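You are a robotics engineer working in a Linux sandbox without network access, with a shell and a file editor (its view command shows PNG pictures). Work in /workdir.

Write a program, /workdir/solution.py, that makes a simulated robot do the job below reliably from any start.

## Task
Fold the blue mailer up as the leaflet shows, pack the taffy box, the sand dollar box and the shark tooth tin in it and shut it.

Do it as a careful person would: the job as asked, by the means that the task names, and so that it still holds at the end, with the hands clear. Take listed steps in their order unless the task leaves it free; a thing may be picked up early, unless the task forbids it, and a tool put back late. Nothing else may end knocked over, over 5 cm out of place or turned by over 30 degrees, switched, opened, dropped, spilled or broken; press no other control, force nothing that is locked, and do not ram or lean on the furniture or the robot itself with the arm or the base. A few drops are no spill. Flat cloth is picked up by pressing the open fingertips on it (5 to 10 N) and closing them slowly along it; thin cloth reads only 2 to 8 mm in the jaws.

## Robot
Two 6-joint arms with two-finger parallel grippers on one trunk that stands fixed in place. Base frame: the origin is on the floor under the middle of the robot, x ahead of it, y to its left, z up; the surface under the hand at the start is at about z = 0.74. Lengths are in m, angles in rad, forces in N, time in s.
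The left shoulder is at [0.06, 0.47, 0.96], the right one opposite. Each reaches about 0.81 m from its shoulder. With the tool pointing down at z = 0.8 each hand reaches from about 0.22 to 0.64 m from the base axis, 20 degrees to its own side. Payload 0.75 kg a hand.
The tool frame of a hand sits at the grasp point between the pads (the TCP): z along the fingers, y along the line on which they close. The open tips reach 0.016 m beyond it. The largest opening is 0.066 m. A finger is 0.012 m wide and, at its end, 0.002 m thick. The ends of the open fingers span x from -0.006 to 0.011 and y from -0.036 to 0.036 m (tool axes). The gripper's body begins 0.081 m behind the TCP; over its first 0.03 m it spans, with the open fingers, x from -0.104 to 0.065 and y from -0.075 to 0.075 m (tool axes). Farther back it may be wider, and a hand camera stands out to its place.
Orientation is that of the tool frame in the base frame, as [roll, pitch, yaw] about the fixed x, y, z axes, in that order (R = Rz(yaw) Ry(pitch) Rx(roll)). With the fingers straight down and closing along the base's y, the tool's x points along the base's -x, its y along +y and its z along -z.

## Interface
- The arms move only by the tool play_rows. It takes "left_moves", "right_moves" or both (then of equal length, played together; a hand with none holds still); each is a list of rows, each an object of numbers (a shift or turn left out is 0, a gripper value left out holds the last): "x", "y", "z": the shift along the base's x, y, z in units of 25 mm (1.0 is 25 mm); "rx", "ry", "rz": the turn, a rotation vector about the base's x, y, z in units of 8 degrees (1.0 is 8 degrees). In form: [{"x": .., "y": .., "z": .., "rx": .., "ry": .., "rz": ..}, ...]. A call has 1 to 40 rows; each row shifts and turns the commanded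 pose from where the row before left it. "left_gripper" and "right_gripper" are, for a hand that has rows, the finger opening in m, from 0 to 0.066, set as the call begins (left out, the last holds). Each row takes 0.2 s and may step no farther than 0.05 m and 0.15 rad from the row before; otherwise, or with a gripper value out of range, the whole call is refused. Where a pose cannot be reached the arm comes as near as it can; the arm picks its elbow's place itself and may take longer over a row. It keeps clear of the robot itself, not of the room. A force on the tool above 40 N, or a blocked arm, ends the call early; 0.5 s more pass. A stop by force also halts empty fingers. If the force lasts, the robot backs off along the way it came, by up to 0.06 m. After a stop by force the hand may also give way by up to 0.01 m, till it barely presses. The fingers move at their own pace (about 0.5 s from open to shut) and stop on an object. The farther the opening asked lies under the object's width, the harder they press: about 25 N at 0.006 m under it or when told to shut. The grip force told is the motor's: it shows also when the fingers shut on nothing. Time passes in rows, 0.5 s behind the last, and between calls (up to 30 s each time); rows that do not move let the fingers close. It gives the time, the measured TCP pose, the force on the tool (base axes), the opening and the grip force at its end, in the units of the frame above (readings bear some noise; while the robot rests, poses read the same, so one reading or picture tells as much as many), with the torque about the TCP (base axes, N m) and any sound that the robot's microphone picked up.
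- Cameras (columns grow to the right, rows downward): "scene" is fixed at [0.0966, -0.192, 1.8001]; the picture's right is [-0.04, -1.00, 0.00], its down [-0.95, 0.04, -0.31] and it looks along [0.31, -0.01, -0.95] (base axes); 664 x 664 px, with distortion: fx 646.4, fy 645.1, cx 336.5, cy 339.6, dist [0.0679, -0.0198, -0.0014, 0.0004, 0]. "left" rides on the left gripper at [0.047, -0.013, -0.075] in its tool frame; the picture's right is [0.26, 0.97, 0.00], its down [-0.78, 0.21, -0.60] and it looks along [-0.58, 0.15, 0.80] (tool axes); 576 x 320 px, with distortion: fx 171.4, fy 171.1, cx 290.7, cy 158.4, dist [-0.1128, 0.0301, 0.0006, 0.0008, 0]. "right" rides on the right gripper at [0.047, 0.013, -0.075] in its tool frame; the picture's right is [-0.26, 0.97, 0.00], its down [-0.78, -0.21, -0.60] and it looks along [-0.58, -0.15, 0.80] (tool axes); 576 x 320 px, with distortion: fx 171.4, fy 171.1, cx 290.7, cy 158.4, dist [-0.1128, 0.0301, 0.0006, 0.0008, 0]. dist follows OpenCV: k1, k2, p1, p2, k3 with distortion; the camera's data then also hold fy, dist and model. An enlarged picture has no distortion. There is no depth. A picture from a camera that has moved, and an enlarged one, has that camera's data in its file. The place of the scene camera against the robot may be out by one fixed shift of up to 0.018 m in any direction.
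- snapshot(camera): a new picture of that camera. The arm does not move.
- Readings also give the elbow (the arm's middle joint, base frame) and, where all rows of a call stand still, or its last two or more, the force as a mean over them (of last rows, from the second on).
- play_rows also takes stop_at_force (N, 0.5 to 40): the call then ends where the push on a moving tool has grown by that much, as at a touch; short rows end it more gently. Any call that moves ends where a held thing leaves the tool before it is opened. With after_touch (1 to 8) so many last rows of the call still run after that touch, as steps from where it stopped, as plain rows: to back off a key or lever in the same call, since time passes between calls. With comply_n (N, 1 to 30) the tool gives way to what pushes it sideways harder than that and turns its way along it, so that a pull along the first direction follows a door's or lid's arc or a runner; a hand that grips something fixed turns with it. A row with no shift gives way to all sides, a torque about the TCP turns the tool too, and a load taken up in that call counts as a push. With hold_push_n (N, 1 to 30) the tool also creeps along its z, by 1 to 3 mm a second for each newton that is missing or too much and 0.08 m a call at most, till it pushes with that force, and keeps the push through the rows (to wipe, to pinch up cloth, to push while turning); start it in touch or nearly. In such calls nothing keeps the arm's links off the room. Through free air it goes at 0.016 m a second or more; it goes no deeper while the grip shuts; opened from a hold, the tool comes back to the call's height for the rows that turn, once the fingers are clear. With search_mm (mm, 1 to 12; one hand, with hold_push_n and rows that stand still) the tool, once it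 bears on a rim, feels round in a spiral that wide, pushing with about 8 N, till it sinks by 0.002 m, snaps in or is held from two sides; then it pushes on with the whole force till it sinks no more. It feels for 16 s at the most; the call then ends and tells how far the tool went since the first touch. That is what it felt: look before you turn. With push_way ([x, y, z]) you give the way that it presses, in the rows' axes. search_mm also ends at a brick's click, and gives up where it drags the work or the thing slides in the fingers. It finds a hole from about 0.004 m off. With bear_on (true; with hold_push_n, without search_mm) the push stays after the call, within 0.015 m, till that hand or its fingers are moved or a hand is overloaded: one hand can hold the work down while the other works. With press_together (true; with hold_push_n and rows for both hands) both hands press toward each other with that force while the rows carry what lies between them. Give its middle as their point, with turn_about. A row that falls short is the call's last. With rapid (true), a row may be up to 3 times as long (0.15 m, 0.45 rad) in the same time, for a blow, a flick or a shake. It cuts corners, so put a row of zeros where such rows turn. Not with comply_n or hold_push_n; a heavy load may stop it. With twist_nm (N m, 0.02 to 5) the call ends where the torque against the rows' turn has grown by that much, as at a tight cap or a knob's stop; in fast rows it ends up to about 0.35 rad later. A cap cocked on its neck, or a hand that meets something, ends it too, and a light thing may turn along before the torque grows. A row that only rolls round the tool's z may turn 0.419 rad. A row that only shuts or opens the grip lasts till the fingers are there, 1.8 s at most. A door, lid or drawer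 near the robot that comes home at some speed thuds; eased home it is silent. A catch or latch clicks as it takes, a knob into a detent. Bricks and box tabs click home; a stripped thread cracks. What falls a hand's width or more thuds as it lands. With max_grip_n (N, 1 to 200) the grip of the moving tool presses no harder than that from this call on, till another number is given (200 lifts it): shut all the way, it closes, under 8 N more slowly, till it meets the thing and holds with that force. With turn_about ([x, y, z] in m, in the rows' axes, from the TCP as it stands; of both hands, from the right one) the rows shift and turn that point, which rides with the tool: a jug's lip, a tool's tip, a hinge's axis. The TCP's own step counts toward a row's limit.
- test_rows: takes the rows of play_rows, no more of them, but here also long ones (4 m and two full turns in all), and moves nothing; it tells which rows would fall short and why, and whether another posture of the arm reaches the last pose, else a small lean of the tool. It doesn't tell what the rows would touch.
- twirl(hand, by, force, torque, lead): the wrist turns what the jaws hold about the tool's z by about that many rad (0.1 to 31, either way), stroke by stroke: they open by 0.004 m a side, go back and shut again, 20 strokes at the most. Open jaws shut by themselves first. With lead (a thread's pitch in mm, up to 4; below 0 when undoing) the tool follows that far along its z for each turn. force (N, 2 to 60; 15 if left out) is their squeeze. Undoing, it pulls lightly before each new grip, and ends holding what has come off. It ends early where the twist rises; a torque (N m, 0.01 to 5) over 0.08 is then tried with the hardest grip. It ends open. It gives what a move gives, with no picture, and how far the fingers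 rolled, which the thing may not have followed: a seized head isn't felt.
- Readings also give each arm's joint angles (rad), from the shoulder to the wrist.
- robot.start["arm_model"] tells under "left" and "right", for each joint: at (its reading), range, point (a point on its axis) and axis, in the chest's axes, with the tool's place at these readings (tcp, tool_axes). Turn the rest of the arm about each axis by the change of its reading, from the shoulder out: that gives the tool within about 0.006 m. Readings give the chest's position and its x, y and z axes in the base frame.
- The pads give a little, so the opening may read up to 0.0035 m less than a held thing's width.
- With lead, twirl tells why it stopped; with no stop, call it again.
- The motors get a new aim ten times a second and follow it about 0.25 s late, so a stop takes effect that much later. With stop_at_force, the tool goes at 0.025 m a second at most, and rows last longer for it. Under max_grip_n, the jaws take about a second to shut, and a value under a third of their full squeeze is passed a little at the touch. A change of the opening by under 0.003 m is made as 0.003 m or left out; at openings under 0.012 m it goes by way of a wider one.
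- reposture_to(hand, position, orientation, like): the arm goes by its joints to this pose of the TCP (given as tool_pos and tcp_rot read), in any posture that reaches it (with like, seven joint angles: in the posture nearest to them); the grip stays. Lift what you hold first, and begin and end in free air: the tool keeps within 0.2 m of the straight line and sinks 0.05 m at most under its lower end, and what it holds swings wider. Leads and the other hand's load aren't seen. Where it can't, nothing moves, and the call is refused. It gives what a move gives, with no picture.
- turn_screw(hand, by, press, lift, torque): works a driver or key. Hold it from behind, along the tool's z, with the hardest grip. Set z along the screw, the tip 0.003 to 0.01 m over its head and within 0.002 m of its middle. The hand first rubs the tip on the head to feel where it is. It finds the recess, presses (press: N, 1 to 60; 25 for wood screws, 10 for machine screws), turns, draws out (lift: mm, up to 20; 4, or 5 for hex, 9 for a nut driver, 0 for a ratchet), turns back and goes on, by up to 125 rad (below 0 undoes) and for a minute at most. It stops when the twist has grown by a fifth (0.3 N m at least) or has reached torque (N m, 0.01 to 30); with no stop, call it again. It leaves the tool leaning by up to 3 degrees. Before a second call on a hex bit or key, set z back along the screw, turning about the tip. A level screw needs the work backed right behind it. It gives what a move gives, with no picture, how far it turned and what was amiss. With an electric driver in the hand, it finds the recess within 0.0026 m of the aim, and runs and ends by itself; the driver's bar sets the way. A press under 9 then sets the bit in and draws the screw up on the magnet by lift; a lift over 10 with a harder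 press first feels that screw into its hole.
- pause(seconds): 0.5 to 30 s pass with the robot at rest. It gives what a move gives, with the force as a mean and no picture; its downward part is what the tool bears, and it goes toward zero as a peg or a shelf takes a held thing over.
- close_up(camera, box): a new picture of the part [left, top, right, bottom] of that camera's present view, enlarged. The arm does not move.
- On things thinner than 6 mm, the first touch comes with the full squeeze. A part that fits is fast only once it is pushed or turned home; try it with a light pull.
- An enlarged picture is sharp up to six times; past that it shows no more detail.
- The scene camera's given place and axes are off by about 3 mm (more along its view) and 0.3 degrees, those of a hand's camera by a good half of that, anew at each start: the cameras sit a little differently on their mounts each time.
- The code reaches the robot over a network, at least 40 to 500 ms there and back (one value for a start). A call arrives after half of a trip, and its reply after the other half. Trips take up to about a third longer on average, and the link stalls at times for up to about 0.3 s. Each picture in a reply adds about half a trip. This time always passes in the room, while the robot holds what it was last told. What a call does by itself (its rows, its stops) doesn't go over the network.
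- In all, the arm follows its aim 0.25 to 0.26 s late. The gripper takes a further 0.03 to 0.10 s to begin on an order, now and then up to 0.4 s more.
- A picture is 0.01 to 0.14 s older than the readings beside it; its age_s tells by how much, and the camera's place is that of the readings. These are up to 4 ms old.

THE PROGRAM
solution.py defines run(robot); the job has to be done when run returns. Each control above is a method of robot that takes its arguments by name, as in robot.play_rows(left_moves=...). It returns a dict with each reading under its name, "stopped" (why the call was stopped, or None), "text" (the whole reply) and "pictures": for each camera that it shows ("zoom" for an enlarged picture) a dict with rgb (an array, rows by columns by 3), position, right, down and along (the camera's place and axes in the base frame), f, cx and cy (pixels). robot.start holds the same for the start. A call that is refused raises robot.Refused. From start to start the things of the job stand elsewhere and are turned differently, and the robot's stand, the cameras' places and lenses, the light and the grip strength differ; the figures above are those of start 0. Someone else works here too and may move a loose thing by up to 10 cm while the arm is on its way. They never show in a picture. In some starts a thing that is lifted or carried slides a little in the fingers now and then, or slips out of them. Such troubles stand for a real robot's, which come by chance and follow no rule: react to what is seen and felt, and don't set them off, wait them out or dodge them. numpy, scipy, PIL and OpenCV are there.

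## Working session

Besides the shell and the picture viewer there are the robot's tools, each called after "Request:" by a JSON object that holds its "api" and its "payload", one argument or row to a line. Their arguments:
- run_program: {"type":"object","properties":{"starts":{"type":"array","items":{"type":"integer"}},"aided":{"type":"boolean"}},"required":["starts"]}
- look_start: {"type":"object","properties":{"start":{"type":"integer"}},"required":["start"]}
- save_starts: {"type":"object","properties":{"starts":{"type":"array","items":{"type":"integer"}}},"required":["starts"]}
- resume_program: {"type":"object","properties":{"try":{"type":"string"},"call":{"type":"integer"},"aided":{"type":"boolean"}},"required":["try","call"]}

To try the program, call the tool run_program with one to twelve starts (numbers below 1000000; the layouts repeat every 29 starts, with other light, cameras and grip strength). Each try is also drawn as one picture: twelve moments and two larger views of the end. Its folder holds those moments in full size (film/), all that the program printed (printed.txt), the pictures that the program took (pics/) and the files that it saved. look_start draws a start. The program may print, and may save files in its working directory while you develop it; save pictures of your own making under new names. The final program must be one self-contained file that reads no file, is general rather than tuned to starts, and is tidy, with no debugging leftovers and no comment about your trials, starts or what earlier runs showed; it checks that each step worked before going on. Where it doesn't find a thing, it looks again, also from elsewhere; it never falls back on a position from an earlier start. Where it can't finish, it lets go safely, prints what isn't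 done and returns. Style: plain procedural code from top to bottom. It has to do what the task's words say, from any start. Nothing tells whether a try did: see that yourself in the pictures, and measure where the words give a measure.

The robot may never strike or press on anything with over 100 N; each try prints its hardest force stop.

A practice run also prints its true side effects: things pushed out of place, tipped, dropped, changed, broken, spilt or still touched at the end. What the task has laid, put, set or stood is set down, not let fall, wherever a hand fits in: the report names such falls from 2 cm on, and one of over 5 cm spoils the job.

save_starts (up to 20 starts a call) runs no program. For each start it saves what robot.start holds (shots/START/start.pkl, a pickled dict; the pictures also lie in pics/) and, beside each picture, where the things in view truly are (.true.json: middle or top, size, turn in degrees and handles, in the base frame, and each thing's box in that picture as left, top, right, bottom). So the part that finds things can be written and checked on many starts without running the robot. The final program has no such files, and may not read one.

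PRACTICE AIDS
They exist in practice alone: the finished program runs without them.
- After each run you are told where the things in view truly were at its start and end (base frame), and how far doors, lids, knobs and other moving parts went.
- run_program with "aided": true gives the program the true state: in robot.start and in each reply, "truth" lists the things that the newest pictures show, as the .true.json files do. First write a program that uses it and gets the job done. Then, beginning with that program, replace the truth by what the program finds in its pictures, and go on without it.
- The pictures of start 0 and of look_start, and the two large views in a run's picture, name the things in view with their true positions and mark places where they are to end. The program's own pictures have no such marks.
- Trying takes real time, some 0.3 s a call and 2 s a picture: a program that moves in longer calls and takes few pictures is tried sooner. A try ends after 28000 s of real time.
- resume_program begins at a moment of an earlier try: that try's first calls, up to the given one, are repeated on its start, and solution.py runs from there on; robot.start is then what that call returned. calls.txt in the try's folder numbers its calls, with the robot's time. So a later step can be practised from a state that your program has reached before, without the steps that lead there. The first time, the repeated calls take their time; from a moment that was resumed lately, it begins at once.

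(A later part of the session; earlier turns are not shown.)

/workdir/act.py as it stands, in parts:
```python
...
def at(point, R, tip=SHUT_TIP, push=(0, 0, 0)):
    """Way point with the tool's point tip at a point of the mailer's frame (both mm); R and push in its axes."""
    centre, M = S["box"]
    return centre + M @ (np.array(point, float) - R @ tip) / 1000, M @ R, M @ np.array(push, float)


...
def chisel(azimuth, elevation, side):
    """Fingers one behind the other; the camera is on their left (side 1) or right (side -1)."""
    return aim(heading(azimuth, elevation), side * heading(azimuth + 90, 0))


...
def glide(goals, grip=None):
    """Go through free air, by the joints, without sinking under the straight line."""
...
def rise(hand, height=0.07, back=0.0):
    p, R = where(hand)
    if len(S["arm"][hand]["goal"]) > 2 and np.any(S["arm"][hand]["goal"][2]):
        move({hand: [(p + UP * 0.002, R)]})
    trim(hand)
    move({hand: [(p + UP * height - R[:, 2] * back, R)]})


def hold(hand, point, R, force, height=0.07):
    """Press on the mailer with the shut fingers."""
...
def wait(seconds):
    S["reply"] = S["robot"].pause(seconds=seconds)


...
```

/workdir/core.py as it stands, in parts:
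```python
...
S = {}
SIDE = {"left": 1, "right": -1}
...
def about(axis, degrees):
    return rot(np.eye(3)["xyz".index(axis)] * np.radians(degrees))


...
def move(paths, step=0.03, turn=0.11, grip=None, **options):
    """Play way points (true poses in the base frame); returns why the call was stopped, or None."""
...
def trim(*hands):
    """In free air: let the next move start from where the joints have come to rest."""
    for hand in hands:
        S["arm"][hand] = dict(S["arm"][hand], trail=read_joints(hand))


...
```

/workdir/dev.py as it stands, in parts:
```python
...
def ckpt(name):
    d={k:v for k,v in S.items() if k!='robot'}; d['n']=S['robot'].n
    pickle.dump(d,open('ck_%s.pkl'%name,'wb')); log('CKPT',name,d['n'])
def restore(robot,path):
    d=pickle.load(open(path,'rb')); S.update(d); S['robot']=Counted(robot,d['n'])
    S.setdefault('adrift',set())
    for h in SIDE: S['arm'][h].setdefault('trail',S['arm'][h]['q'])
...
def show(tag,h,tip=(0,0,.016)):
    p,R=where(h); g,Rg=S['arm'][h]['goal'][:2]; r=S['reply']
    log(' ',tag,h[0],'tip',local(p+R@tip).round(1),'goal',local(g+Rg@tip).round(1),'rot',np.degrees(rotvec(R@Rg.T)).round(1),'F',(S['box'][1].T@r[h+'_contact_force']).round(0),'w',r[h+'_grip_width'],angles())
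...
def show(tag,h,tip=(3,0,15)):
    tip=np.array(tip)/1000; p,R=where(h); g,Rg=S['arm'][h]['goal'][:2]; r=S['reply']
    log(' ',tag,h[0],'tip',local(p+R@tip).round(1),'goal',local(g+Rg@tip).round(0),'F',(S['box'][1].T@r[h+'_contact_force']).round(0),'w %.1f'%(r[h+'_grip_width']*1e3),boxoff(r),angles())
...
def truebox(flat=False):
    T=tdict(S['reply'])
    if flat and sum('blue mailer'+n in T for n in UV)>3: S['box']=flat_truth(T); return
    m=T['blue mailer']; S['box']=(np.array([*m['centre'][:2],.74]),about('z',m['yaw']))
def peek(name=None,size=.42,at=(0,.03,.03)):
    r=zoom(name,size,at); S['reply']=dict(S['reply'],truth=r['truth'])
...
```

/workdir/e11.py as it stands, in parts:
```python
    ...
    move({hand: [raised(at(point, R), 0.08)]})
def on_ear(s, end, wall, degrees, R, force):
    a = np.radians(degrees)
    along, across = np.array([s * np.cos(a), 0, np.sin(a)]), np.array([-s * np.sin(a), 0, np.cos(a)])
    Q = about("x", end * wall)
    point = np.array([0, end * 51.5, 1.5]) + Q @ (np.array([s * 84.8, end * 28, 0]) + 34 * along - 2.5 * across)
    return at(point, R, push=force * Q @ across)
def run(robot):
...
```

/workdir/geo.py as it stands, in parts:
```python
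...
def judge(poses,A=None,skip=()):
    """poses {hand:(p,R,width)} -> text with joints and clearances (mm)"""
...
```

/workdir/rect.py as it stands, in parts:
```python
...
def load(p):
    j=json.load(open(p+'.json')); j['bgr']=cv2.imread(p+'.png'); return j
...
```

```bash
cd /workdir && cat items.py && cat see.py && cat geo.py && cat e9.py && cat t3.py && cat mk V L
```

```text
ITEMS = {"taffy box": (0.110, 0.045), "sand dollar box": (0.052, 0.052), "shark tooth tin": (0.053, 0.053)}


def strain(hand, p, R):
    """How ill a pose suits the arm; over 1 it is out of bounds."""
    q = inverse(hand, p, R)
    wrist = p - 0.2 * R[:, 2]
    return max(np.linalg.norm(wrist - shoulder(hand)) / 0.588, abs(q[3]) / 2.2, abs(q[5]) / 2.85, q[4] / 2.1,
               1.2 - q[4], 0.22 / max(np.linalg.norm(wrist[:2] - shoulder(hand)[:2]), 0.01))


def grasps(name, place, yaw):
    """Tool axes that can take an item, with the more upright first."""
    found = []
    for turn in {"taffy box": (0, 180), "sand dollar box": (0, 90, 180, 270)}.get(name, range(0, 360, 15)):
        for tilt in range(-30, 51, 5):
            for roll in (0, -10, 10):
                R = about("z", yaw + turn) @ about("y", -tilt) @ about("x", roll) @ DOWN
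                for hand in SIDE:
                    if max(strain(hand, np.r_[place, z], R) for z in (0.757, 0.81)) < 1:
                        cost = abs(tilt) + 2.5 * abs(roll) + 4 * abs(inverse(hand, np.r_[place, 0.76], R)[5])
                        found.append((cost - 200 * SIDE[hand] * place[1], hand, R))
    return sorted(found, key=lambda g: g[0])


def pick(hand, place, R):
    p = np.r_[place, TABLE + 0.005] - R @ [0.003, 0, 0.015]
    glide({hand: (p + 0.07 * UP, R)}, grip={hand: OPEN})
    move({hand: [(p + 0.022 * UP, R)]})
    trim(hand)
    move({hand: [(p, R)]}, step=0.008)
    move({hand: [(p, R)] * 6}, grip={hand: 0}, max_grip_n=8)
    show('gripped', hand)
    move({hand: [(p + 0.035 * UP, R)]}, step=0.012)


def put(hand, place, R, height=TABLE):
    p = np.r_[place, height + 0.005] - R @ [0.003, 0, 0.015]
    move({hand: [(p + 0.035 * UP, R)]})
    move({hand: [(p + 0.01 * UP, R)]})
    trim(hand)
    move({hand: [(p, R, -UP)]}, step=0.004)
    show('put', hand)
    move({hand: [(p, R)] * 2}, grip={hand: OPEN}, max_grip_n=200)
    move({hand: [(p + 0.07 * UP, R)]})


def drag(points, goal):
    """Press on two flat spots of the mailer and slide it to a pose."""
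    centre, M = S["box"]
    spin = rotvec(goal[1] @ M.T)
    paths = {}
    for hand, point in points.items():
        R = aim(heading(-70 * SIDE[hand], 65), -UP)
        track = np.array([centre + t * (goal[0] - centre) + rot(t * spin) @ M @ np.array([*point, 3]) / 1000
                          for t in np.linspace(0, 1, 9)]) - R @ (8, 0, 15) / 1000
        ways = np.gradient(track, axis=0)
        paths[hand] = [(p, R, 2 * way / max(np.linalg.norm(way), 0.001) - 3 * UP) for p, way in zip(track, ways)]
    glide({hand: raised(path[0], 0.06) for hand, path in paths.items()}, grip={hand: 0 for hand in paths})
    move({hand: [raised(path[0], 0.008)] for hand, path in paths.items()})
    trim(*paths)
    move({hand: [path[0][:2], (*path[0][:2], -3 * UP)] for hand, path in paths.items()})
    slip = {hand: (where(hand)[0] - path[0][0]) * [1, 1, 0] for hand, path in paths.items()}
    move({hand: [(p + slip[hand], R, push) for p, R, push in path] for hand, path in paths.items()}, step=0.012)
    for _ in range(3):
        miss = {hand: (path[-1][0] + slip[hand] - where(hand)[0]) * [1, 1, 0] for hand, path in paths.items()}
        log('  miss',[(m*1e3).round(1) for m in miss.values()],boxoff(S['reply']))
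        if max(map(np.linalg.norm, miss.values())) < 0.004:
            break
        now = {hand: S["arm"][hand]["goal"] for hand in paths}
        move({hand: [(p + miss[hand], R, push)] for hand, (p, R, push) in now.items()}, step=0.006)
    move({hand: [raised(where(hand), 0.003), raised(where(hand), 0.06)] for hand in paths})
HALF=np.array([(12,-109.5),(85,-109.5),(87,-107.3),(107,-105.8),(131.8,-91.2),(131.8,-58.8),(128,-54.7),(118,-54.7),(135,-53),(147.2,-53),(147.2,-49.3),(208.8,-45.5),(208.8,-10),(208.8,10),(208.8,45.5),(147.2,49.3),(147.2,53),(135,53),(131.8,58.8),(131.8,91.2),(107,105.8),(92,107),(92.5,116.5),(101.5,123),(109,131),(119.5,145),(125.6,154.5),(125.6,185),(77.8,202.5),(72.3,211),(72.3,239),(70.5,246.5),(65.7,254),(58,258.8),(50,260.3),(0,260.3)])/1000
SKIP={1,5,6,7,9,12,15,17,21,28}
def outline(step=.004):
    P=[];T=[]
    for i in range(len(HALF)-1):
        if i in SKIP: continue
        a,b=HALF[i],HALF[i+1]; L=np.linalg.norm(b-a); n=max(1,int(L/step))
        for t in (np.arange(n)+.5)/n:
            p=a+(b-a)*t; d=(b-a)/L; o=np.array([d[1],-d[0]])
            P+=[[p[0],p[1],.003],[-p[0],p[1],.003]]; T+=[[o[0],o[1],0],[-o[0],o[1],0]]
    return np.array(P),np.array(T)
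OP,ON=outline()
def blueness(rgb):
    f=rgb.astype(np.float32); return f[...,2]-f[...,0], (f[...,2]-f[...,0])/(f[...,2]+f[...,0]+30)
def moved(c,x):
    Q=rot(x[3:6]); d=dict(c); d['position']=c['position']+x[:3]
    for k in ('right','down','along'): d[k]=Q@c[k]
    return d
def edges(c,sig,rel,P,N,rng):
    q=project(c,P); z=(P-c['position'])@c['along']; T=np.cross(N,[0,0,1.])
    t=project(c,P+T*1e-3)-q; n=np.stack([t[:,1],-t[:,0]],1); n/=np.linalg.norm(n,axis=1,keepdims=True)+1e-12
    n*=np.sign(((project(c,P+N*1e-3)-q)*n).sum(1))[:,None]
    H,W=sig.shape; d=P-c['position']
    ok=(z>.02)&(np.linalg.norm(d,axis=1)<z*2.9)&(q[:,0]>4)&(q[:,0]<W-5)&(q[:,1]>4)&(q[:,1]<H-5)
    s=np.arange(-rng-3,rng+3.01,.5); X=q[:,None]+s[None,:,None]*n[:,None]
    A=map_coordinates(sig,[X[...,1],X[...,0]],order=1,mode='nearest'); B=map_coordinates(rel,[X[...,1],X[...,0]],order=1,mode='nearest')
    g=A[:,4:-8]-A[:,8:-4]; g=np.where((B[:,:-12]>.15)&(B[:,12:]<-.08),g,0)
    k=g.argmax(1); i=np.arange(len(P)); ok&=(g[i,k]>15)&(k>0)&(k<g.shape[1]-1)
    k=np.clip(k,1,g.shape[1]-2); a,b,cc=g[i,k-1],g[i,k],g[i,k+1]
    off=s[6:-6][k]+np.clip(.5*(a-cc)/(a-2*b+cc-1e-6),-.5,.5)*.5
    return ok,q+off[:,None]*n,n
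def fit_cam(c,rgb,P,N):
    sig,rel=blueness(rgb); x=np.zeros(6)
    for rng in (25,18,12,7,4,3,3):
        ok,Q,n=edges(moved(c,x),sig,rel,P,N,rng)
        if ok.sum()<30: return None
        f=lambda x:np.r_[((project(moved(c,x),P[ok])-Q[ok])*n[ok]).sum(1),x[:3]*30,x[3:]*5]
        s=least_squares(f,x,loss='cauchy',f_scale=rng/8); x=s.x
    r=f(x)[:-6]
    return (ok,Q[ok],n[ok]) if np.median(abs(r))<.5 and ok.sum()>60 else None
PRIOR=np.r_[np.radians([.5,.7,.7,3,3,3]),[.001]*3,np.radians([.2]*3),[.002]*3,np.radians([.2]*3)]
def home(h): return np.array([.36,.36*SIDE[h],.98]),DOWN
def calibrate():
    c,M=S['box']; P=OP@M.T+c; N=ON@M.T; rng=np.random.default_rng(1); S['views']={}
    for h in SIDE:
        s=SIDE[h]; V=[]
        while len(V)<9:
            p=c+M@[rng.uniform(-.1,.1)-s*.04,rng.uniform(-.04,.12),rng.uniform(.05,.12)]
            R=about('z',-s*rng.uniform(-15,85)); t=rng.uniform(0,40); a=rng.uniform(0,2*np.pi)
            R=rot(np.radians(t)*np.array([np.cos(a),np.sin(a),0]))@R@DOWN
            q=inverse(h,p,R)
            if q[2]<.3 or q[4]<.45 or q[4]>2 or abs(q[3])>1.4 or abs(q[5])>2.3 or (p-.2*R[:,2])[0]<.28: continue
            move({h:[(p,R)]*2}); pic=hand_picture(h); f=fit_cam(hand_camera(pic),pic['rgb'],P,N)
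            if f: V.append((pic,P[f[0]],f[1],f[2]))
        move({h:[(p+[0,0,.08],R),home(h)]})
        F=lambda e:np.concatenate([((project(hand_camera(pic,e),X)-Q)*n).sum(1)*.5 for pic,X,Q,n in V]+[e/PRIOR*.5])
        r=least_squares(F,np.zeros(18),loss='soft_l1',f_scale=.5,x_scale=PRIOR); S['error'][h]=e=r.x
        log(h,'cal rms',np.median(abs(r.fun))*2,np.degrees(e[:6]).round(1),(e[6:9]*1e3).round(1),np.degrees(e[9:12]).round(2),(e[12:15]*1e3).round(1),np.degrees(e[15:]).round(2))
        rest_here(h,S['arm'][h]['command'])
# offline geometry: hand hulls, clearance
from scipy.spatial import ConvexHull
def _box(x,y,z): return np.array([[a,b,c] for a in x for b in y for c in z],float)
def hand_parts(hand,w):
    o=w*500; P={}
    for s,n in ((1,'f+'),(-1,'f-')):
        P[n]=np.r_[_box((-2,9),(s*o,s*(o+1.5)),(16,)),_box((-18,24),(s*(o+3),s*(o+23)),(-33,)),_box((-28,30),(s*(o+6),s*(o+31)),(-62,-78))]
    P['rail']=_box((-30,30),(-75,75),(-81,-111))
    y=-13*SIDE[hand]; P['cam']=_box((30,65),(y-12,y+12),(-72,-105))
    P['dummy']=np.r_[_box((-104,-60),(-22,22),(-88,-125)),_box((-30,),(-22,22),(-110,-150))]
    P['wrist']=_box((-30,30),(-35,35),(-111,-235))
    return {k:v/1000 for k,v in P.items()}
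def _dense(V):
    H=ConvexHull(V); E={tuple(sorted((s[i],s[(i+1)%3]))) for s in H.simplices for i in range(3)}
    return np.concatenate([V[a]+np.linspace(0,1,max(2,int(np.linalg.norm(V[a]-V[b])/.006)))[:,None]*(V[b]-V[a]) for a,b in E]),H.equations
_C={}
def hand_shape(hand,w):
    k=(hand,round(w,3))
    if k not in _C: _C[k]={n:_dense(V) for n,V in hand_parts(hand,w).items()}
    return _C[k]
def placed(shape,p,R):
    return {n:(X@R.T+p,np.c_[E[:,:3]@R.T,E[:,3]-E[:,:3]@R.T@p]) for n,(X,E) in shape.items()}
def gap(A,B):
    best=(9,'')
    for a,(X,E) in A.items():
        for b,(Y,F) in B.items():
            if np.linalg.norm(X.mean(0)-Y.mean(0))>.3: continue
            d=min((X@F[:,:3].T+F[:,3]).max(1).min(),(Y@E[:,:3].T+E[:,3]).max(1).min())
            if d<best[0]: best=(d,a+'/'+b)
    return best
def panels(A):
    """convex panels (mailer frame, m) for hinge angles A (dev short names)"""
    out={}
    def add(n,T,poly): out[n]=np.array([T[0]@np.array([u,v,w])+T[1] for u,v in poly for w in (0,3)])/1000
    def turn(T,axis,pivot,deg):
        R=about(axis,deg); c=np.array(pivot,float); return T[0]@R,T[0]@(c-R@c)+T[1]
    I=(np.eye(3),np.zeros(3)); g=lambda k:A.get(k,0); rect=lambda a,b,c,d:[(a,c),(b,c),(b,d),(a,d)]
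    add('base',I,rect(-88,88,-51.5,51.5))
    F=turn(I,'x',(0,-51.5,1.5),-g('F')); add('F',F,rect(-85,85,-109.5,-51.5))
    B=turn(I,'x',(0,51.5,1.5),g('B')); add('B',B,rect(-85,85,51.5,109.5))
    L=turn(B,'x',(0,109.5,1.5),g('Lid')); add('Lid',L,rect(-77,77,109.5,209.1))
    K=turn(L,'x',(0,209.1,1.5),g('Tuck')); add('Tuck',K,[(-72,209),(72,209),(72,242),(55,260),(-55,260),(-72,242)])
    for s,n in ((1,'r'),(-1,'l')):
        m=lambda poly:[(s*u,v) for u,v in poly]
        ear=[(84.8,54.7),(128,54.7),(131.8,58.8),(131.8,91.2),(107,105.8),(84.8,107.3)]
        add(n+'BE',turn(B,'y',(s*84.8,0,1.5),-s*g(n+'BE')),m(ear)); add(n+'FE',turn(F,'y',(s*84.8,0,1.5),-s*g(n+'FE')),m([(u,-v) for u,v in ear]))
        add(n+'W',turn(L,'y',(s*77,0,1.5),-s*g(n+'W')),m([(77,112),(92.5,116.5),(109,131),(125.6,154.5),(125.6,185),(77,202.5)]))
        O=turn(I,'y',(s*88.3,0,1.5),-s*g(n+'O')); add(n+'O',O,m(rect(88.3,146.3,-53,53)))
        T=turn(O,'y',(s*146.3,0,1.5),-s*g(n+'T')); add(n+'T',T,m(rect(146.3,153.1,-49,49)))
        N=turn(T,'y',(s*153.1,0,1.5),-s*g(n+'I')); add(n+'I',N,m([(153.1,-49),(208.8,-45.5),(208.8,45.5),(153.1,49)]))
    return out
def box_shape(A,box): return placed({n:_dense(V) for n,V in panels(A).items()},*box)
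def draw(shapes,centre,views=((0,0),(90,0),(0,90)),size=420,span=.6):
    ims=[]
    for az,el in views:
        C=about('x',90-el).T@about('z',az).T@centre[1].T; im=np.full((size,size,3),255,np.uint8); Fs=[]
        for sh,col in shapes:
            for n,(X,E) in sh.items():
                Y=(X-centre[0])@C.T; Fs.append((Y[:,2].mean(),cv2.convexHull(np.int32(np.c_[Y[:,0],-Y[:,1]]*size/span+[size/2,size*(.5 if el>60 else .75)])),col))
        for _,H,col in sorted(Fs,key=lambda f:f[0]):
            o=im.copy(); cv2.fillPoly(o,[H],col); im=cv2.addWeighted(o,.5,im,.5,0); cv2.polylines(im,[H],True,(0,0,0),1)
        ims.append(im)
    return np.hstack(ims)
def judge(poses,A=None,skip=()):
    """poses {hand:(p,R,width)} -> text with joints and clearances (mm)"""
    sh={h:placed(hand_shape(h,v[2]),v[0],v[1]) for h,v in poses.items()}; t=[]
    for h,v in poses.items():
        q=inverse(h,v[0],v[1]); d=np.linalg.norm(v[0]-.2*v[1][:,2]-shoulder(h))
        X=np.concatenate([x for n,(x,e) in sh[h].items() if n[0]!='f'])
        s='%s q=%s reach %.3f low %.0f xmin %.0f'%(h[0],np.degrees(q).round().astype(int),d,(X[:,2].min()-.74)*1e3,X[:,0].min()*1e3)
        if A is not None:
            g=gap(sh[h],{k:x for k,x in box_shape(A,S['box']).items() if k not in skip and k!='base'}); s+=' box %.0f %s'%(g[0]*1e3,g[1])
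        t.append(s)
    if len(sh)==2: g=gap(*sh.values()); t.append('hands %.0f %s'%(g[0]*1e3,g[1]))
    return ' | '.join(t)
def picture(poses,A,**k):
    return draw([(placed(hand_shape(h,v[2]),v[0],v[1]),(80,80,255) if h=='left' else (80,200,80)) for h,v in poses.items()]+[(box_shape(A,S['box']),(220,150,60))],S['box'],**k)
def run(robot):
    restore(robot,'/workdir/runs/031_start219/ck_B76.pkl'); S['reply']=robot.start
    F,L,s='left','right',1
    hg,out=(0,51.5),(0,1); E=lambda el:chisel(-90,el,s)
    follow(L,[on_flap(hg,out,b,48,E(27),force=f,inward=1.5) for b,f in ((92,8),(105,14),(120,15))],within=.006); wait(4); show('held',L)
    move({L:[on_flap(hg,out,b,47,E(25)) for b in (100,80,60)]},step=.02); show('back',L)
    rise(F,.08); R=chisel(90,27,-s); fr=lambda b,f=0:on_flap((0,-51.5),(0,-1),b,42,R,force=f,inward=f/3)
    glide({F:at((0,-90,90),R)}); move({F:[at((0,-72,45),R)]}); trim(F)
    move({F:[fr(b,f) for b,f in ((80,0),(90,3),(102,6),(110,7),(112,7),(115,7),(118,7))],L:[on_flap(hg,out,b,48,E(el),force=f,inward=f/3) for b,el,f in ((68,25,0),(78,25,3),(90,25,5),(110,25,6),(125,30,6),(138,38,6),(148,42,9))]},step=.012); show('arc',L); show('stop',F); state('')
    wait(5); show('held',L); peek('held',.45,(0,.03,.06))
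    move({F:[fr(b) for b in (112,105,85,70)]+[at((0,-90,70),R)],L:[on_flap(hg,out,b,50,E(25)) for b in (125,105,85,70)]+[at((0,170,45),E(25)),at((0,250,60),E(25))]},step=.02); show('back',L)
    peek('done',.5); truebox(True); ckpt('B')
exec(open('core.py').read()+open('dev.py').read()+open('geo.py').read()+open('act.py').read())
S['box']=(np.array([.37,0,.74]),about('z',-90)); S['error']={h:np.zeros(18) for h in SIDE}
A=dict(F=85,B=87,Lid=-20,lFE=88,lBE=88,rFE=88,rBE=88)
for s,W,H in ((1,'right','left'),(-1,'left','right'))[:1]:
    az=90+90*s
    hp=(*at((-15*s,-10,3),chisel(az+180,68,s))[:2],0)
    def J(tag,pt,el,w,tip=SHUT_TIP,yaw=0,hold=True,**k):
        P={W:(*at((pt[0]*s,*pt[1:]),chisel(az+yaw,el,-s),tip)[:2],w)}
        if hold: P[H]=hp
        t=judge(P,dict(A,**k),skip=[x for x in ('rFE','rBE','rI','rT','rO','lFE','lBE','lI','lT','lO') if x[0]=='rl'[s<0]]).split(' | '); print(tag,t[0],'|',t[-1] if hold else ''); return t
    print(J('be0',(118,62,30),40,0)[1]); J('be150',(56,33,30),40,0,yaw=-15*s); J('fe0',(118,-62,30),40,0); J('fe150',(56,-33,30),40,0,yaw=15*s)
    rt=rear_tip(-s,OPEN); ft=rear_tip(s,OPEN)
    J('pry',(209,-22,0),80,OPEN,rt); J('under',(200,-22,1),45,.036,rear_tip(-s,.036)); J('up',(85,-22,106),45,.036,rear_tip(-s,.036))
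    J('r45',(53,0,95),50,OPEN,ft); J('r80',(40,0,71),60,OPEN,ft); J('r115',(44,0,41),85,OPEN,ft,hold=False); J('pinch',(85,0,18),90,.012,hold=False)
#!/bin/bash
cd /workdir; cat "$@" > solution.py; python3 -m py_compile solution.py
#!/bin/bash
cd /workdir; D=$(./L); cat $D/log.txt | tail -${3:-200}; grep -A12 Traceback $D/printed.txt | tail -8; python3 mont.py ${1:-3} ${2:-400} $D/z*.png
#!/bin/bash
ls -d /workdir/runs/* | sort -V | tail -${1:-1} | head -1
```

```bash
cd /workdir && cat e4.py e7.py && sed -n '/^def run/,$p' runs/022_start219/solution.py && echo ------- && sed -n '/^def run/,$p' runs/027_start219/solution.py && echo ------ && sed -n '/^def run/,$p' runs/031_start219/solution.py; ls runs; ls runs/034_start219 runs/034_start219/film; ls start0/pics; ls shots | tr '\n' ' '
```

```text
def run(robot):
    begin(Counted(robot)); T=tdict(robot.start)['blue mailer']; S['box']=(np.array([*T['centre'][:2],.74]),about('z',T['yaw']))
    for h in SIDE: swing(h,*home(h))
    S['box']=flat_truth(tdict(zoom('start',.5)))
    calibrate(); ckpt('cal')
    H=lean(0,65,[0,-1,0]); L=lean(180,45,[0,-1,0]); tip=(0,-34,16)
    move({'left':[at((-20,0,60),H),at((-20,0,12),H)],'right':[at((222,25,80),L,tip),at((222,25,10),L,tip)]},grip={'left':0,'right':.066})
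    show('pre','left'); show('pre','right',np.array(tip)/1000)
    for w in (6,3,1,-1):
        move({'left':[at((-20,0,w),H)],'right':[at((222,25,w+2),L,tip)]}); show('dn','left'); show('dn','right',np.array(tip)/1000)
    for u,w in ((215,0),(210,0),(207,0),(205,0),(205,4),(205,8),(204,14),(195,14),(185,30),(165,50)):
        move({'right':[at((u,25,w),L,tip)]},step=.003); show('go','right',np.array(tip)/1000)
        if u<=207: zoom('%d_%d'%(u,w),.16,(.18,.0,.02))
def run(robot):
    restore(robot,'/workdir/runs/018_start219/ck_A.pkl'); S['reply']=robot.start
    for goal in ((np.array([.39,.0,.74]),about('z',-135)),(np.array([.39,.04,.74]),about('z',180))):
      for k in range(2):
        peek(None,.7); truebox(True); c,M=S['box']; sp=rotvec(goal[1]@M.T); log(c,np.degrees(sp))
        if abs(sp[2])<.03 and np.linalg.norm(c-goal[0])<.008: break
        f=min(1,.9/abs(sp[2])); g=(goal[0],rot(sp*f)@M); Mm=rot(sp*f/2)@M
        C=np.array([(0,-90),(0,100),(0,170),(120,0),(-120,0),(110,-80),(-110,-80),(105,80),(-105,80),(60,150),(-60,150)])
        W=C@Mm[:2,:2].T
        drag({h:C[np.argmin(np.linalg.norm(W-[-10,130*SIDE[h]],axis=1))] for h in SIDE},g)
    peek('A',.9); truebox(True); log(S['box'][0]); ckpt('A')
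def run(robot):
    restore(robot,'/workdir/runs/019_start219/ck_A.pkl'); S['reply']=robot.start
    F,L,s='left','right',1
    hold(L,(22,32,3),chisel(-90,50,s),17); peek(None); truebox(True)
    hg,out=(22,-51.5),(0,-1)
    log(pry(F,hg,out,58,-s,13,30))
    R=chisel(90,50,-s); w=.036; tip=rear_tip(-s,w); o=np.array([0,-1.,0])
    glide({F:at((22,-122,25),R,tip)},grip={F:w}); move({F:[at((22,-118,8),R,tip)]}); trim(F)
    move({F:[at((22,-114,1),R,tip,-UP),at((22,-112,1),R,tip,-2*UP),at((22,-103,1),R,tip,-2*UP-3*o),at((22,-103,1),R,tip,-5*o)]},step=.004); show('under',F,tip)
    def pose(b,f=4,r=51):
        a=np.radians(b); al=np.cos(a)*o+np.sin(a)*UP; ac=np.cos(a)*UP-np.sin(a)*o
        return at(arc(hg,out,r,b)-np.interp(b,(0,50),(5,1.5))*ac,R,tip,f*ac-np.interp(b,(0,60,100,130),(5,0,0,f*.3))*al)
    move({F:[pose(b) for b in range(10,141,10)]},step=.012); show('arc',F,tip); ckpt('F135')
    rise(L,.05,.06); show('alone',F,tip)
    for b,f in ((145,8),(148,12),(151,15),(154,17),(157,18),(160,18),(164,18),(168,16),(172,14),(176,14)):
        if move({F:[pose(b,f)]*2},step=.012): break
        show('arc%d'%b,F,tip)
    peek('flat',.3,(0,-.03,.03))
    move({F:[at(arc(hg,out,51,b),R,tip) for b in (170,160,140,120,100,80,65)]+[at((22,-95,70),R,tip)]},step=.015); show('back',F,tip)
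    rise(F); peek('done',.4); truebox(True); ckpt('F')
-------
def run(robot):
    restore(robot,'/workdir/runs/022_start219/ck_F135.pkl'); S['reply']=robot.start
    F,L,s='left','right',1
    hg,out=(22,-51.5),(0,-1)
    R=chisel(90,50,-s); w=.036; tip=rear_tip(-s,w)
    move({F:[on_flap(hg,out,145,51,R,tip,7,2)]}); wait(5); show('held',F,tip)
    move({F:[on_flap(hg,out,b,51,R,tip) for b in (125,105,85,65)]+[at((22,-95,75),R,tip)]},step=.02); show('back',F,tip)
    rise(L,.1,.05); rise(F); peek(None); truebox(True)
    hold(F,(0,5,3),chisel(90,72,-s),17,.09); show('hold',F); truebox(True); ckpt('Fh')
    hg,out=(0,51.5),(0,1)
    ok=pry(L,hg,out,208.8,s,9,25); show('released',L); peek('pried',.45,(0,.1,.03))
    if not ok: return
    E=lambda el:chisel(-90,el,s)
    glide({L:at((0,290,40),E(45))},grip={L:0}); move({L:[at((0,275,10),E(45))]}); trim(L)
    move({L:[at((0,245,9),E(45)),on_flap(hg,out,12,185,E(45))]}); show('under',L)
    for P in (((30,180,35,2),(50,170,28,2),(70,150,25,2)),((73,100,25,3),(76,50,25,5)),((90,50,25,6),(105,50,25,8)),((118,50,28,12),(130,50,28,12))):
        move({L:[on_flap(hg,out,b,r,E(el),force=f) for b,r,el,f in P]},step=.02); show('arc%d'%P[-1][0],L)
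        if P[-1][0] in (76,130): peek('arc',.45,(0,.03,.06))
    rise(F,.03,.12); show('alone',L)
    move({L:[on_flap(hg,out,146,50,E(40),force=8,inward=2)]},step=.01); show('arc',L); wait(5); show('held',L); peek('held',.45,(0,.03,.06))
    move({L:[on_flap(hg,out,b,50,E(25)) for b in (125,105,85,70)]+[at((0,170,45),E(25))]},step=.02); show('back',L)
    move({L:[at((0,250,60),E(25))]})
    peek('done',.5); truebox(True); ckpt('B')
------
def run(robot):
    restore(robot,'/workdir/runs/027_start219/ck_Fh.pkl'); S['reply']=robot.start
    F,L,s='left','right',1
    hg,out=(0,51.5),(0,1); E=lambda el:chisel(-90,el,s); tip=rear_tip(s,OPEN)
    pry(L,hg,out,208.8,s,9,25); tip=slip_under(L,hg,out,208.8,s,.036,12)
    move({L:[on_flap(hg,out,b,r,E(el),tip,1.8,2) for b,r,el in ((5,193,45),(12,185,40),(20,180,38),(35,180,38),(50,180,48),(65,180,60))]}); show('up',L,tip); wait(3); show('held',L,tip)
    move({L:[on_flap(hg,out,b,r,E(el),tip) for b,r,el in ((50,185,48),(38,195,42),(36,235,42))]}); show('off',L,tip)
    move({L:[at((0,270,60),E(28))]},grip={L:0})
    move({L:[at((0,170,45),E(25))]}); show('under',L)
    move({L:[on_flap(hg,out,b,r,E(25),force=f) for b,r,f in ((40,125,2),(55,115,3),(68,100,3),(76,50,5))]},step=.02); ckpt('B76')
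    e=follow(L,[on_flap(hg,out,b,50,E(27),force=f) for b,f in ((85,6),(95,11),(105,15),(114,17),(122,17),(129,17))]); peek('arc',.45,(0,.03,.06))
    p,R=where(F)
    move({F:[(p+.002*UP,R),(p+.02*UP-.07*R[:,2],R),(p+.03*UP-.14*R[:,2]+S['box'][1]@(0,-.04,0),R)],L:[on_flap(hg,out,b,50,E(27),force=f,inward=2) for b,f in ((130,16),(133,11),(135,7))]}); show('alone',L)
    follow(L,[on_flap(hg,out,b,50,E(el),force=f,inward=2) for b,el,f in ((140,35,7),(145,40,9))]); wait(5); show('held',L); peek('held',.45,(0,.03,.06))
    move({L:[on_flap(hg,out,b,50,E(25)) for b in (125,105,85,70)]+[at((0,170,45),E(25))]},step=.02); show('back',L)
    move({L:[at((0,250,60),E(25))]})
    peek('done',.5); truebox(True); ckpt('B')
003_start4
004_start12
005_start16
005_start9
006_start16
006_start4
006_start9
008_start219
009_start219
010_start219
011_start219
012_start219
013_start219
014_start219
015_start219
016_start219
017_start219
018_start219
019_start219
020_start219
021_start219
022_start219
023_start219
024_start219
025_start219
026_start219
027_start219
028_start219
029_start219
030_start219
031_start219
032_start219
033_start219
034_start219
runs/034_start219:
calls.txt
ck_E.pkl
ck_PB.pkl
film
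film.png
log.txt
pics
printed.txt
solution.py
z06_B.png
z07_ear.png
z08_ear.png
z09_ears.png

runs/034_start219/film:
00_257s.png
01_271s.png
02_271s.png
03_287s.png
04_306s.png
05_326s.png
06_326s.png
07_344s.png
08_367s.png
09_387s.png
10_387s.png
11_402s.png
000_left.json
000_left.png
000_right.json
000_right.png
000_scene.json
000_scene.png
0 1 10 103 11 12 125 13 132 14 15 154 16 161 17 18 183 19 190 2 20 21 212 219 22 23 24 241 248 25 26 27 28 3 38 4 45 5 6 67 7 74 8 9 96 
```

View /workdir/start0/pics/000_scene.png

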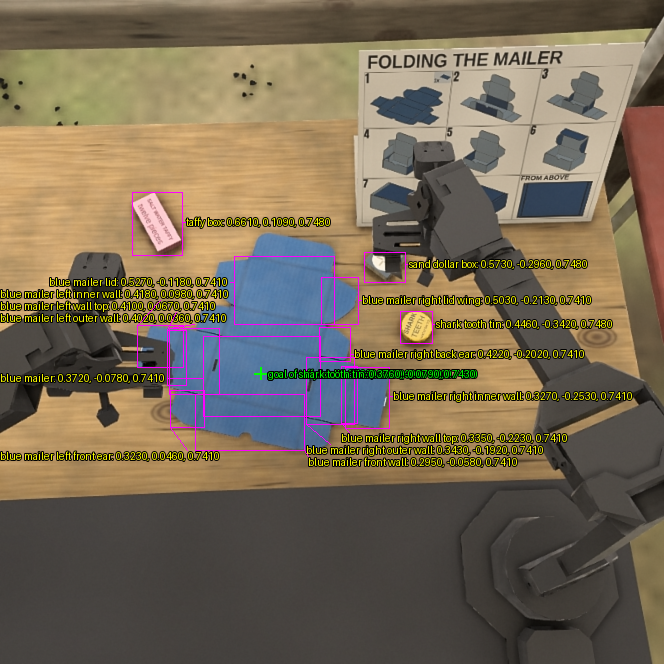

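View /workdir/runs/034_start219/z06_B.png

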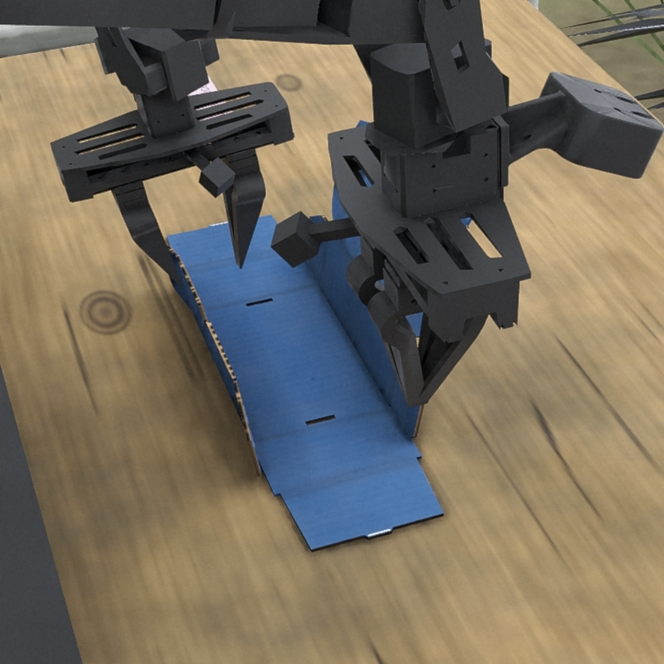

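```bash
cd /workdir && cat runs/034_start219/log.txt; cat runs/034_start219/printed.txt | tail -30; python3 -c "
import json
for t in json.load(open('shots/219/pics/000_scene.true.json')): print(t)
" | cut -c1-330
```

```text
  gripped l tip [ 30.9 -54.6  31.4] goal [ 30. -55.  33.] F [-0.  1.  4.] w 2.2 box(-1 -1 1 y0 t0) B=77 F=83 Lid=-20 rFE=-7.2
  carried l tip [ 27.8 -54.6  31.7] goal [ 30. -55.  33.] F [-15.  -6.   1.] w 2.2 box(-3 1 2 y0 t0) B=77 F=83 Lid=-20 rFE=-7.2
B box d(-3 1 1) yaw 0 tilt 0 B=77 F=83 Lid=-20 Tuck=1 lFE=-7 rBE=-1 rFE=-7
CKPT PB 187
  hold r tip [ 14.6 -10.9   2.2] goal [ 15. -10.   3.] F [-8.  5. 19.] w 0.0 box(-0 0 1 y0 t0) B=77 F=83 lFE=-7.2 rFE=-7.2
  ear l tip [-53.  -46.6  29.8] goal [-56. -37.  31.] F [-7. -8.  5.] w 0.0 box(11 12 1 y-10 t0) B=75 F=98 Lid=-20 lFE=14 rFE=-7.2
  held l tip [-52.3 -46.2  29.8] goal [-56. -37.  31.] F [-4. -5.  4.] w 0.0 box(11 12 1 y-10 t0) B=75 F=98 Lid=-20 lFE=15 rFE=-7.2
     l q=[-41  37 110 -88  38  58] reach 0.395 low 35 xmin 276 | r q=[  50   45   84   23   36 -145] reach 0.487 low 65 xmin 270 | hands 48 f-/rail
ear box d(11 12 1) yaw -10 tilt 0 B=75 F=98 Lid=-20 lBE=-1 lFE=16 rBE=-1 rFE=-7
  back l tip [-103.5  -28.1   31.1] goal [-104.  -27.   33.] F [ 5.  7. -9.] w 0.0 box(11 12 1 y-10 t0) B=75 F=84 lFE=11 rFE=-7.2
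  ear l tip [-58.5  44.3  33.6] goal [-56.  41.  33.] F [-6. -5.  5.] w 0.0 box(11 12 1 y-10 t0) B=75 F=84 lFE=10 rFE=-7.2
  held l tip [-57.8  45.1  33.8] goal [-56.  41.  33.] F [-3. -3.  4.] w 0.0 box(11 12 1 y-10 t0) B=75 F=84 lFE=10 rFE=-7.2
     l q=[ -40   39  110 -133   28   76] reach 0.393 low 26 xmin 317 | r q=[  50   45   84   23   36 -146] reach 0.487 low 65 xmin 270 | hands 46 rail/rail
ear box d(11 11 1) yaw -10 tilt 0 B=75 F=84 lBE=-1 lFE=10 rBE=-1 rFE=-7
  back l tip [-105.1   31.2   35.4] goal [-104.   31.   36.] F [-3. -7.  2.] w 0.0 box(11 11 1 y-10 t0) B=75 F=84 lFE=10 rFE=-7.2
  hold l tip [-14.7 -10.4   3.2] goal [-15. -10.   3.] F [ 1.  1. 20.] w 0.0 box(13 12 1 y-10 t0) B=75 F=77 lFE=10
  ear r tip [ 52.4 -45.   30.6] goal [ 56. -36.  31.] F [ 7. -7.  5.] w 0.0 box(12 11 1 y-10 t0) B=75 F=70 lFE=10 rFE=-8.2
  held r tip [ 51.7 -44.9  30.7] goal [ 56. -36.  31.] F [ 4. -4.  4.] w 0.0 box(12 11 1 y-10 t0) B=75 F=70 lFE=10 rFE=-8.2
  back r tip [103.9 -26.   30.6] goal [104. -26.  32.] F [-5.  6. -8.] w 0.0 box(12 11 1 y-10 t0) B=75 F=70 lFE=10 rFE=-8.2
  ear r tip [90.8 80.3 36.7] goal [56. 41. 33.] F [21. -4. 11.] w 0.0 box(3 21 2 y-3 t0) B=105 F=70 Lid=-21 lFE=10 rBE=9.7 rT=1.3 rW=-8.2
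  held r tip [90.1 81.1 36.2] goal [56. 41. 33.] F [17. -2.  9.] w 0.0 box(3 20 2 y-3 t0) B=104 F=70 Lid=-21 lFE=10 rBE=10 rT=1.3 rW=-8.2
  back r tip [108.9  39.4  38.4] goal [104.  31.  36.] F [ 3. -4.  2.] w 0.0 box(9 8 1 y-11 t0) B=103 F=70 lFE=10 rBE=9.5 rFE=-8.2 rT=1.3
ears box d(9 8 1) yaw -11 tilt 0 B=78 F=70 lBE=-1 lFE=10 lO=1 rT=1 rW=-1
CKPT E 219
time_s
things
```

```bash
cd /workdir && cat > t4.py <<'E'
exec(open('core.py').read()+open('dev.py').read()+open('geo.py').read()+open('act.py').read()+open('e11.py').read())
S['box']=(np.array([.38,0,.74]),about('z',-90)); S['error']={h:np.zeros(18) for h in SIDE}
A=dict(F=84,B=84,Lid=-20)
s,W,H=-1,'left','right'; az=90+90*s
for hu,el in ((38,62),(45,58),(50,55)):
  hp=(*at((hu*s,0,3),chisel(az+180,el,s))[:2],0)
  print(judge({H:hp},dict(A,lFE=135,lBE=150)))
  for end,k in ((-1,'F'),(1,'B')):
    E=lambda b:about('x',12)@chisel(az-s*end*np.interp(b,(60,150),(0,15)),40,s)
    for b in (-25,90,150):
        P={W:(*on_ear(s,end,84,b,E(b),0)[:2],0),H:hp}
        t=judge(P,dict(A,**{'l'+k+'E':b}),skip=['l'+k+'E']).split(' | '); print(' ',k,b,t[0],t[-1])
E
python3 t4.py
```

```text
r q=[  52   51   74   29   36 -149] reach 0.517 low 53 xmin 273 box -1 cam/Lid
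  F -25 l q=[ -41   30  132 -127   39   87] reach 0.299 low 26 xmin 228 box 20 f-/lO hands 67 f-/rail
  F 90 l q=[ -37   34  117 -104   36   68] reach 0.365 low 34 xmin 285 box 17 f-/F hands 35 f+/f-
  F 150 l q=[-40  37 109 -89  37  57] reach 0.397 low 37 xmin 283 box -0 dummy/lW hands 19 f-/f-
  B -25 l q=[-28  41 105 -93  38  58] reach 0.416 low 26 xmin 370 box 18 f-/lW hands 63 rail/rail
  B 90 l q=[ -36   36  115 -115   33   71] reach 0.376 low 29 xmin 314 box 19 rail/lI hands 34 f+/f-
  B 150 l q=[ -41   38  111 -135   29   79] reach 0.388 low 24 xmin 308 box 12 f-/Lid hands 17 rail/rail
r q=[  52   51   76   37   33 -156] reach 0.512 low 45 xmin 273 box -1 cam/Lid
  F -25 l q=[ -41   30  132 -127   39   87] reach 0.299 low 26 xmin 228 box 20 f-/lO hands 69 f-/rail
  F 90 l q=[ -37   34  117 -104   36   68] reach 0.365 low 34 xmin 285 box 17 f-/F hands 32 f+/f-
  F 150 l q=[-40  37 109 -89  37  57] reach 0.397 low 37 xmin 283 box -0 dummy/lW hands 17 f-/f-
  B -25 l q=[-28  41 105 -93  38  58] reach 0.416 low 26 xmin 370 box 18 f-/lW hands 64 rail/rail
  B 90 l q=[ -36   36  115 -115   33   71] reach 0.376 low 29 xmin 314 box 19 rail/lI hands 31 f+/f-
  B 150 l q=[ -41   38  111 -135   29   79] reach 0.388 low 24 xmin 308 box 12 f-/Lid hands 14 f-/f-
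r q=[  51   51   77   44   31 -163] reach 0.509 low 39 xmin 273 box -1 cam/Lid
  F -25 l q=[ -41   30  132 -127   39   87] reach 0.299 low 26 xmin 228 box 20 f-/lO hands 69 f-/f-
  F 90 l q=[ -37   34  117 -104   36   68] reach 0.365 low 34 xmin 285 box 17 f-/F hands 30 f+/f-
  F 150 l q=[-40  37 109 -89  37  57] reach 0.397 low 37 xmin 283 box -0 dummy/lW hands 15 f-/f-
  B -25 l q=[-28  41 105 -93  38  58] reach 0.416 low 26 xmin 370 box 18 f-/lW hands 64 f+/f-
  B 90 l q=[ -36   36  115 -115   33   71] reach 0.376 low 29 xmin 314 box 19 rail/lI hands 28 f+/f-
  B 150 l q=[ -41   38  111 -135   29   79] reach 0.388 low 24 xmin 308 box 12 f-/Lid hands 12 f-/f-
```

```bash
cd /workdir && python3 - <<'E'
src=open('e11.py').read()
head=src[:src.index('def run(')]
open('act.py','a').write('\n\n'+head.replace("def on_ear","\n\ndef on_ear"))
open('e12.py','w').write('''def run(robot):
    restore(robot,'/workdir/runs/034_start219/ck_PB.pkl'); S['reply']=robot.start
    for s,W,H in ((-1,'left','right'),(1,'right','left')):
        az=90+90*s
        if s>0: rise(W,.1)
        if s<0: rise(W,.04)
        glide({W:at((170*s,0,90),chisel(az,45,s))},grip={W:0})
        hold(H,(42*s,-3,3),about('x',6)@chisel(az+180,60,s),17,.08); show('hold',H)
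        for end,k in ((-1,'F'),(1,'B')):
            peek(None); truebox(); wall=S['tang'].get(k,85); E=lambda b:about('x',12)@chisel(az-s*end*np.interp(b,(60,150),(0,15)),40,s)
            first=on_ear(s,end,wall,-30,E(0),0)
            move({W:[at((155*s,0,45),E(0)),at((155*s,end*78,35),E(0)),first]}); trim(W)
            for bs in ((-5,15,35),(55,75),(95,115),(135,152)):
                move({W:[on_ear(s,end,wall,b,E(b),np.interp(b,(-5,15),(0,3))) for b in bs]},step=.012); show('ear%d'%bs[-1],W)
            wait(4); show('held',H)
            if s<0: peek('ear',.3,(s*.05,0,.04))
            move({W:[on_ear(s,end,wall,b,E(b),0) for b in (130,105,80,60)]},step=.02); show('back',W)
        move({W:[at((160*s,20,70),E(0))]})
        if s<0: rise(H,.1)
    peek('ears',.4); truebox(True); ckpt('E')
''')
E
./mk core.py dev.py see.py geo.py act.py items.py e12.py
```

```text
(no output)
```

Request:
{"api": "resume_program", "payload": {
  "try": "034_start219",
  "call": 187,
  "aided": true
}}

```text
start 219: the program ran to its end; ended at 410 s after 49 calls; force stops 0; side effects: shore mailer is still touched; picture: runs/035_start219/film.png
truly, at the start (base frame, m): blue mailer middle [0.371, -0.011, 0.741], turned -85.0 degrees; taffy box middle [0.487, 0.23, 0.748], turned 107.0 degrees; blue mailer inside top [0.375, -0.011, 0.743], turned -85.0 degrees; sand dollar box middle [0.391, -0.309, 0.748], turned -140.0 degrees; shark tooth tin middle [0.523, -0.211, 0.748], turned 101.0 degrees; blue mailer left wall top middle [0.359, 0.138, 0.741], turned to -0.0 degrees (shut 90.0, open 0.0); blue mailer left outer wall middle [0.362, 0.106, 0.741], turned to -0.0 degrees (shut 90.0, open 0.0); blue mailer left back ear middle [0.441,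 0.103, 0.741], turned to 0.0 degrees (shut 90.0, open 0.0); blue mailer left inner wall middle [0.356, 0.17, 0.741], turned to -0.0 degrees (shut 90.0, open 0.0); blue mailer left front ear middle [0.284, 0.089, 0.741], turned to -0.0 degrees (shut 90.0, open 0.0); blue mailer left lid wing middle [0.522, 0.1, 0.741], turned to 0.0 degrees (shut 90.0, open 0.0); blue mailer back wall middle [0.452, -0.004, 0.741], turned to -0.0 degrees (shut 90.0, open 0.0); blue mailer front wall middle [0.292, -0.018, 0.741], turned to 0.0 degrees (shut 90.0, open 0.0); blue mailer lid middle [0.53, 0.002, 0.741], turned to -0.0 degrees (shut 90.0, open 0.0); blue mailer right front ear middle [0.302, -0.125, 0.741], turned to -0.0 degrees (shut 90.0, open 0.0); blue mailer right wall top middle [0.384, -0.16, 0.741], turned to -0.0 degrees (shut 90.0, open 0.0)
truly, at the end (base frame, m): blue mailer middle [0.392, -0.01, 0.741], turned -97.0 degrees; taffy box middle [0.42, 0.422, 0.748], turned 90.0 degrees; blue mailer inside top [0.396, -0.01, 0.743], turned -97.0 degrees; sand dollar box middle [0.343, -0.431, 0.748], turned -180.0 degrees; shark tooth tin middle [0.459, -0.432, 0.748], turned 75.0 degrees; blue mailer front wall middle [0.33, -0.002, 0.768], turned to 68.9 degrees (shut 90.0, open 0.0); blue mailer right front ear middle [0.341, -0.089, 0.775], turned to 89.0 degrees (shut 90.0, open 0.0); blue mailer right back ear middle [0.427, -0.101, 0.777], turned to 87.4 degrees (shut 90.0, open 0.0); blue mailer right inner wall middle [0.369, -0.19, 0.742], turned to -0.0 degrees (shut 90.0, open 0.0); blue mailer back wall middle [0.458, -0.018, 0.766], turned to 58.7 degrees (shut 90.0, open 0.0); blue mailer right wall top middle [0.373, -0.158, 0.742], turned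 to 0.2 degrees (shut 90.0, open 0.0); blue mailer right outer wall middle [0.377, -0.126, 0.742], turned to 0.0 degrees (shut 90.0, open 0.0); blue mailer right lid wing middle [0.499, -0.122, 0.822], turned to -0.0 degrees (shut 90.0, open 0.0); blue mailer left back ear middle [0.449, 0.071, 0.777], turned to 85.3 degrees (shut 90.0, open 0.0); blue mailer left front ear middle [0.348, 0.104, 0.769], turned to 9.3 degrees (shut 90.0, open 0.0); blue mailer lid middle [0.511, -0.025, 0.822], turned to -20.2 degrees (shut 90.0, open 0.0)
truly, parts that move: blue mailer left wall top turns from 90 (shut) to 0 (open) degrees: -0 at the start, -0 to 0.7 on the way, 0.7 at the end; blue mailer left outer wall turns from 90 (shut) to 0 (open) degrees: -0 at the start, -0 to 0.3 on the way, 0.1 at the end; blue mailer left back ear turns from 90 (shut) to 0 (open) degrees: 0 at the start, -0.7 to 147.6 on the way, 85.3 at the end; blue mailer left inner wall turns from 90 (shut) to 0 (open) degrees: -0 at the start, -0 to -0 on the way, -0 at the end; blue mailer left front ear turns from 90 (shut) to 0 (open) degrees: -0 at the start, -7.2 to 24.2 on the way, 9.3 at the end; blue mailer left lid wing turns from 90 (shut) to 0 (open) degrees: 0 at the start, 0 to 0 on the way, 0 at the end; blue mailer back wall turns from 90 (shut) to 0 (open) degrees: -0 at the start, -0 to 88.8 on the way, 58.7 at the end; blue mailer front wall turns from 90 (shut) to 0 (open) degrees: 0 at the start, 0 to 98.9 on the way, 68.9 at the end
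```

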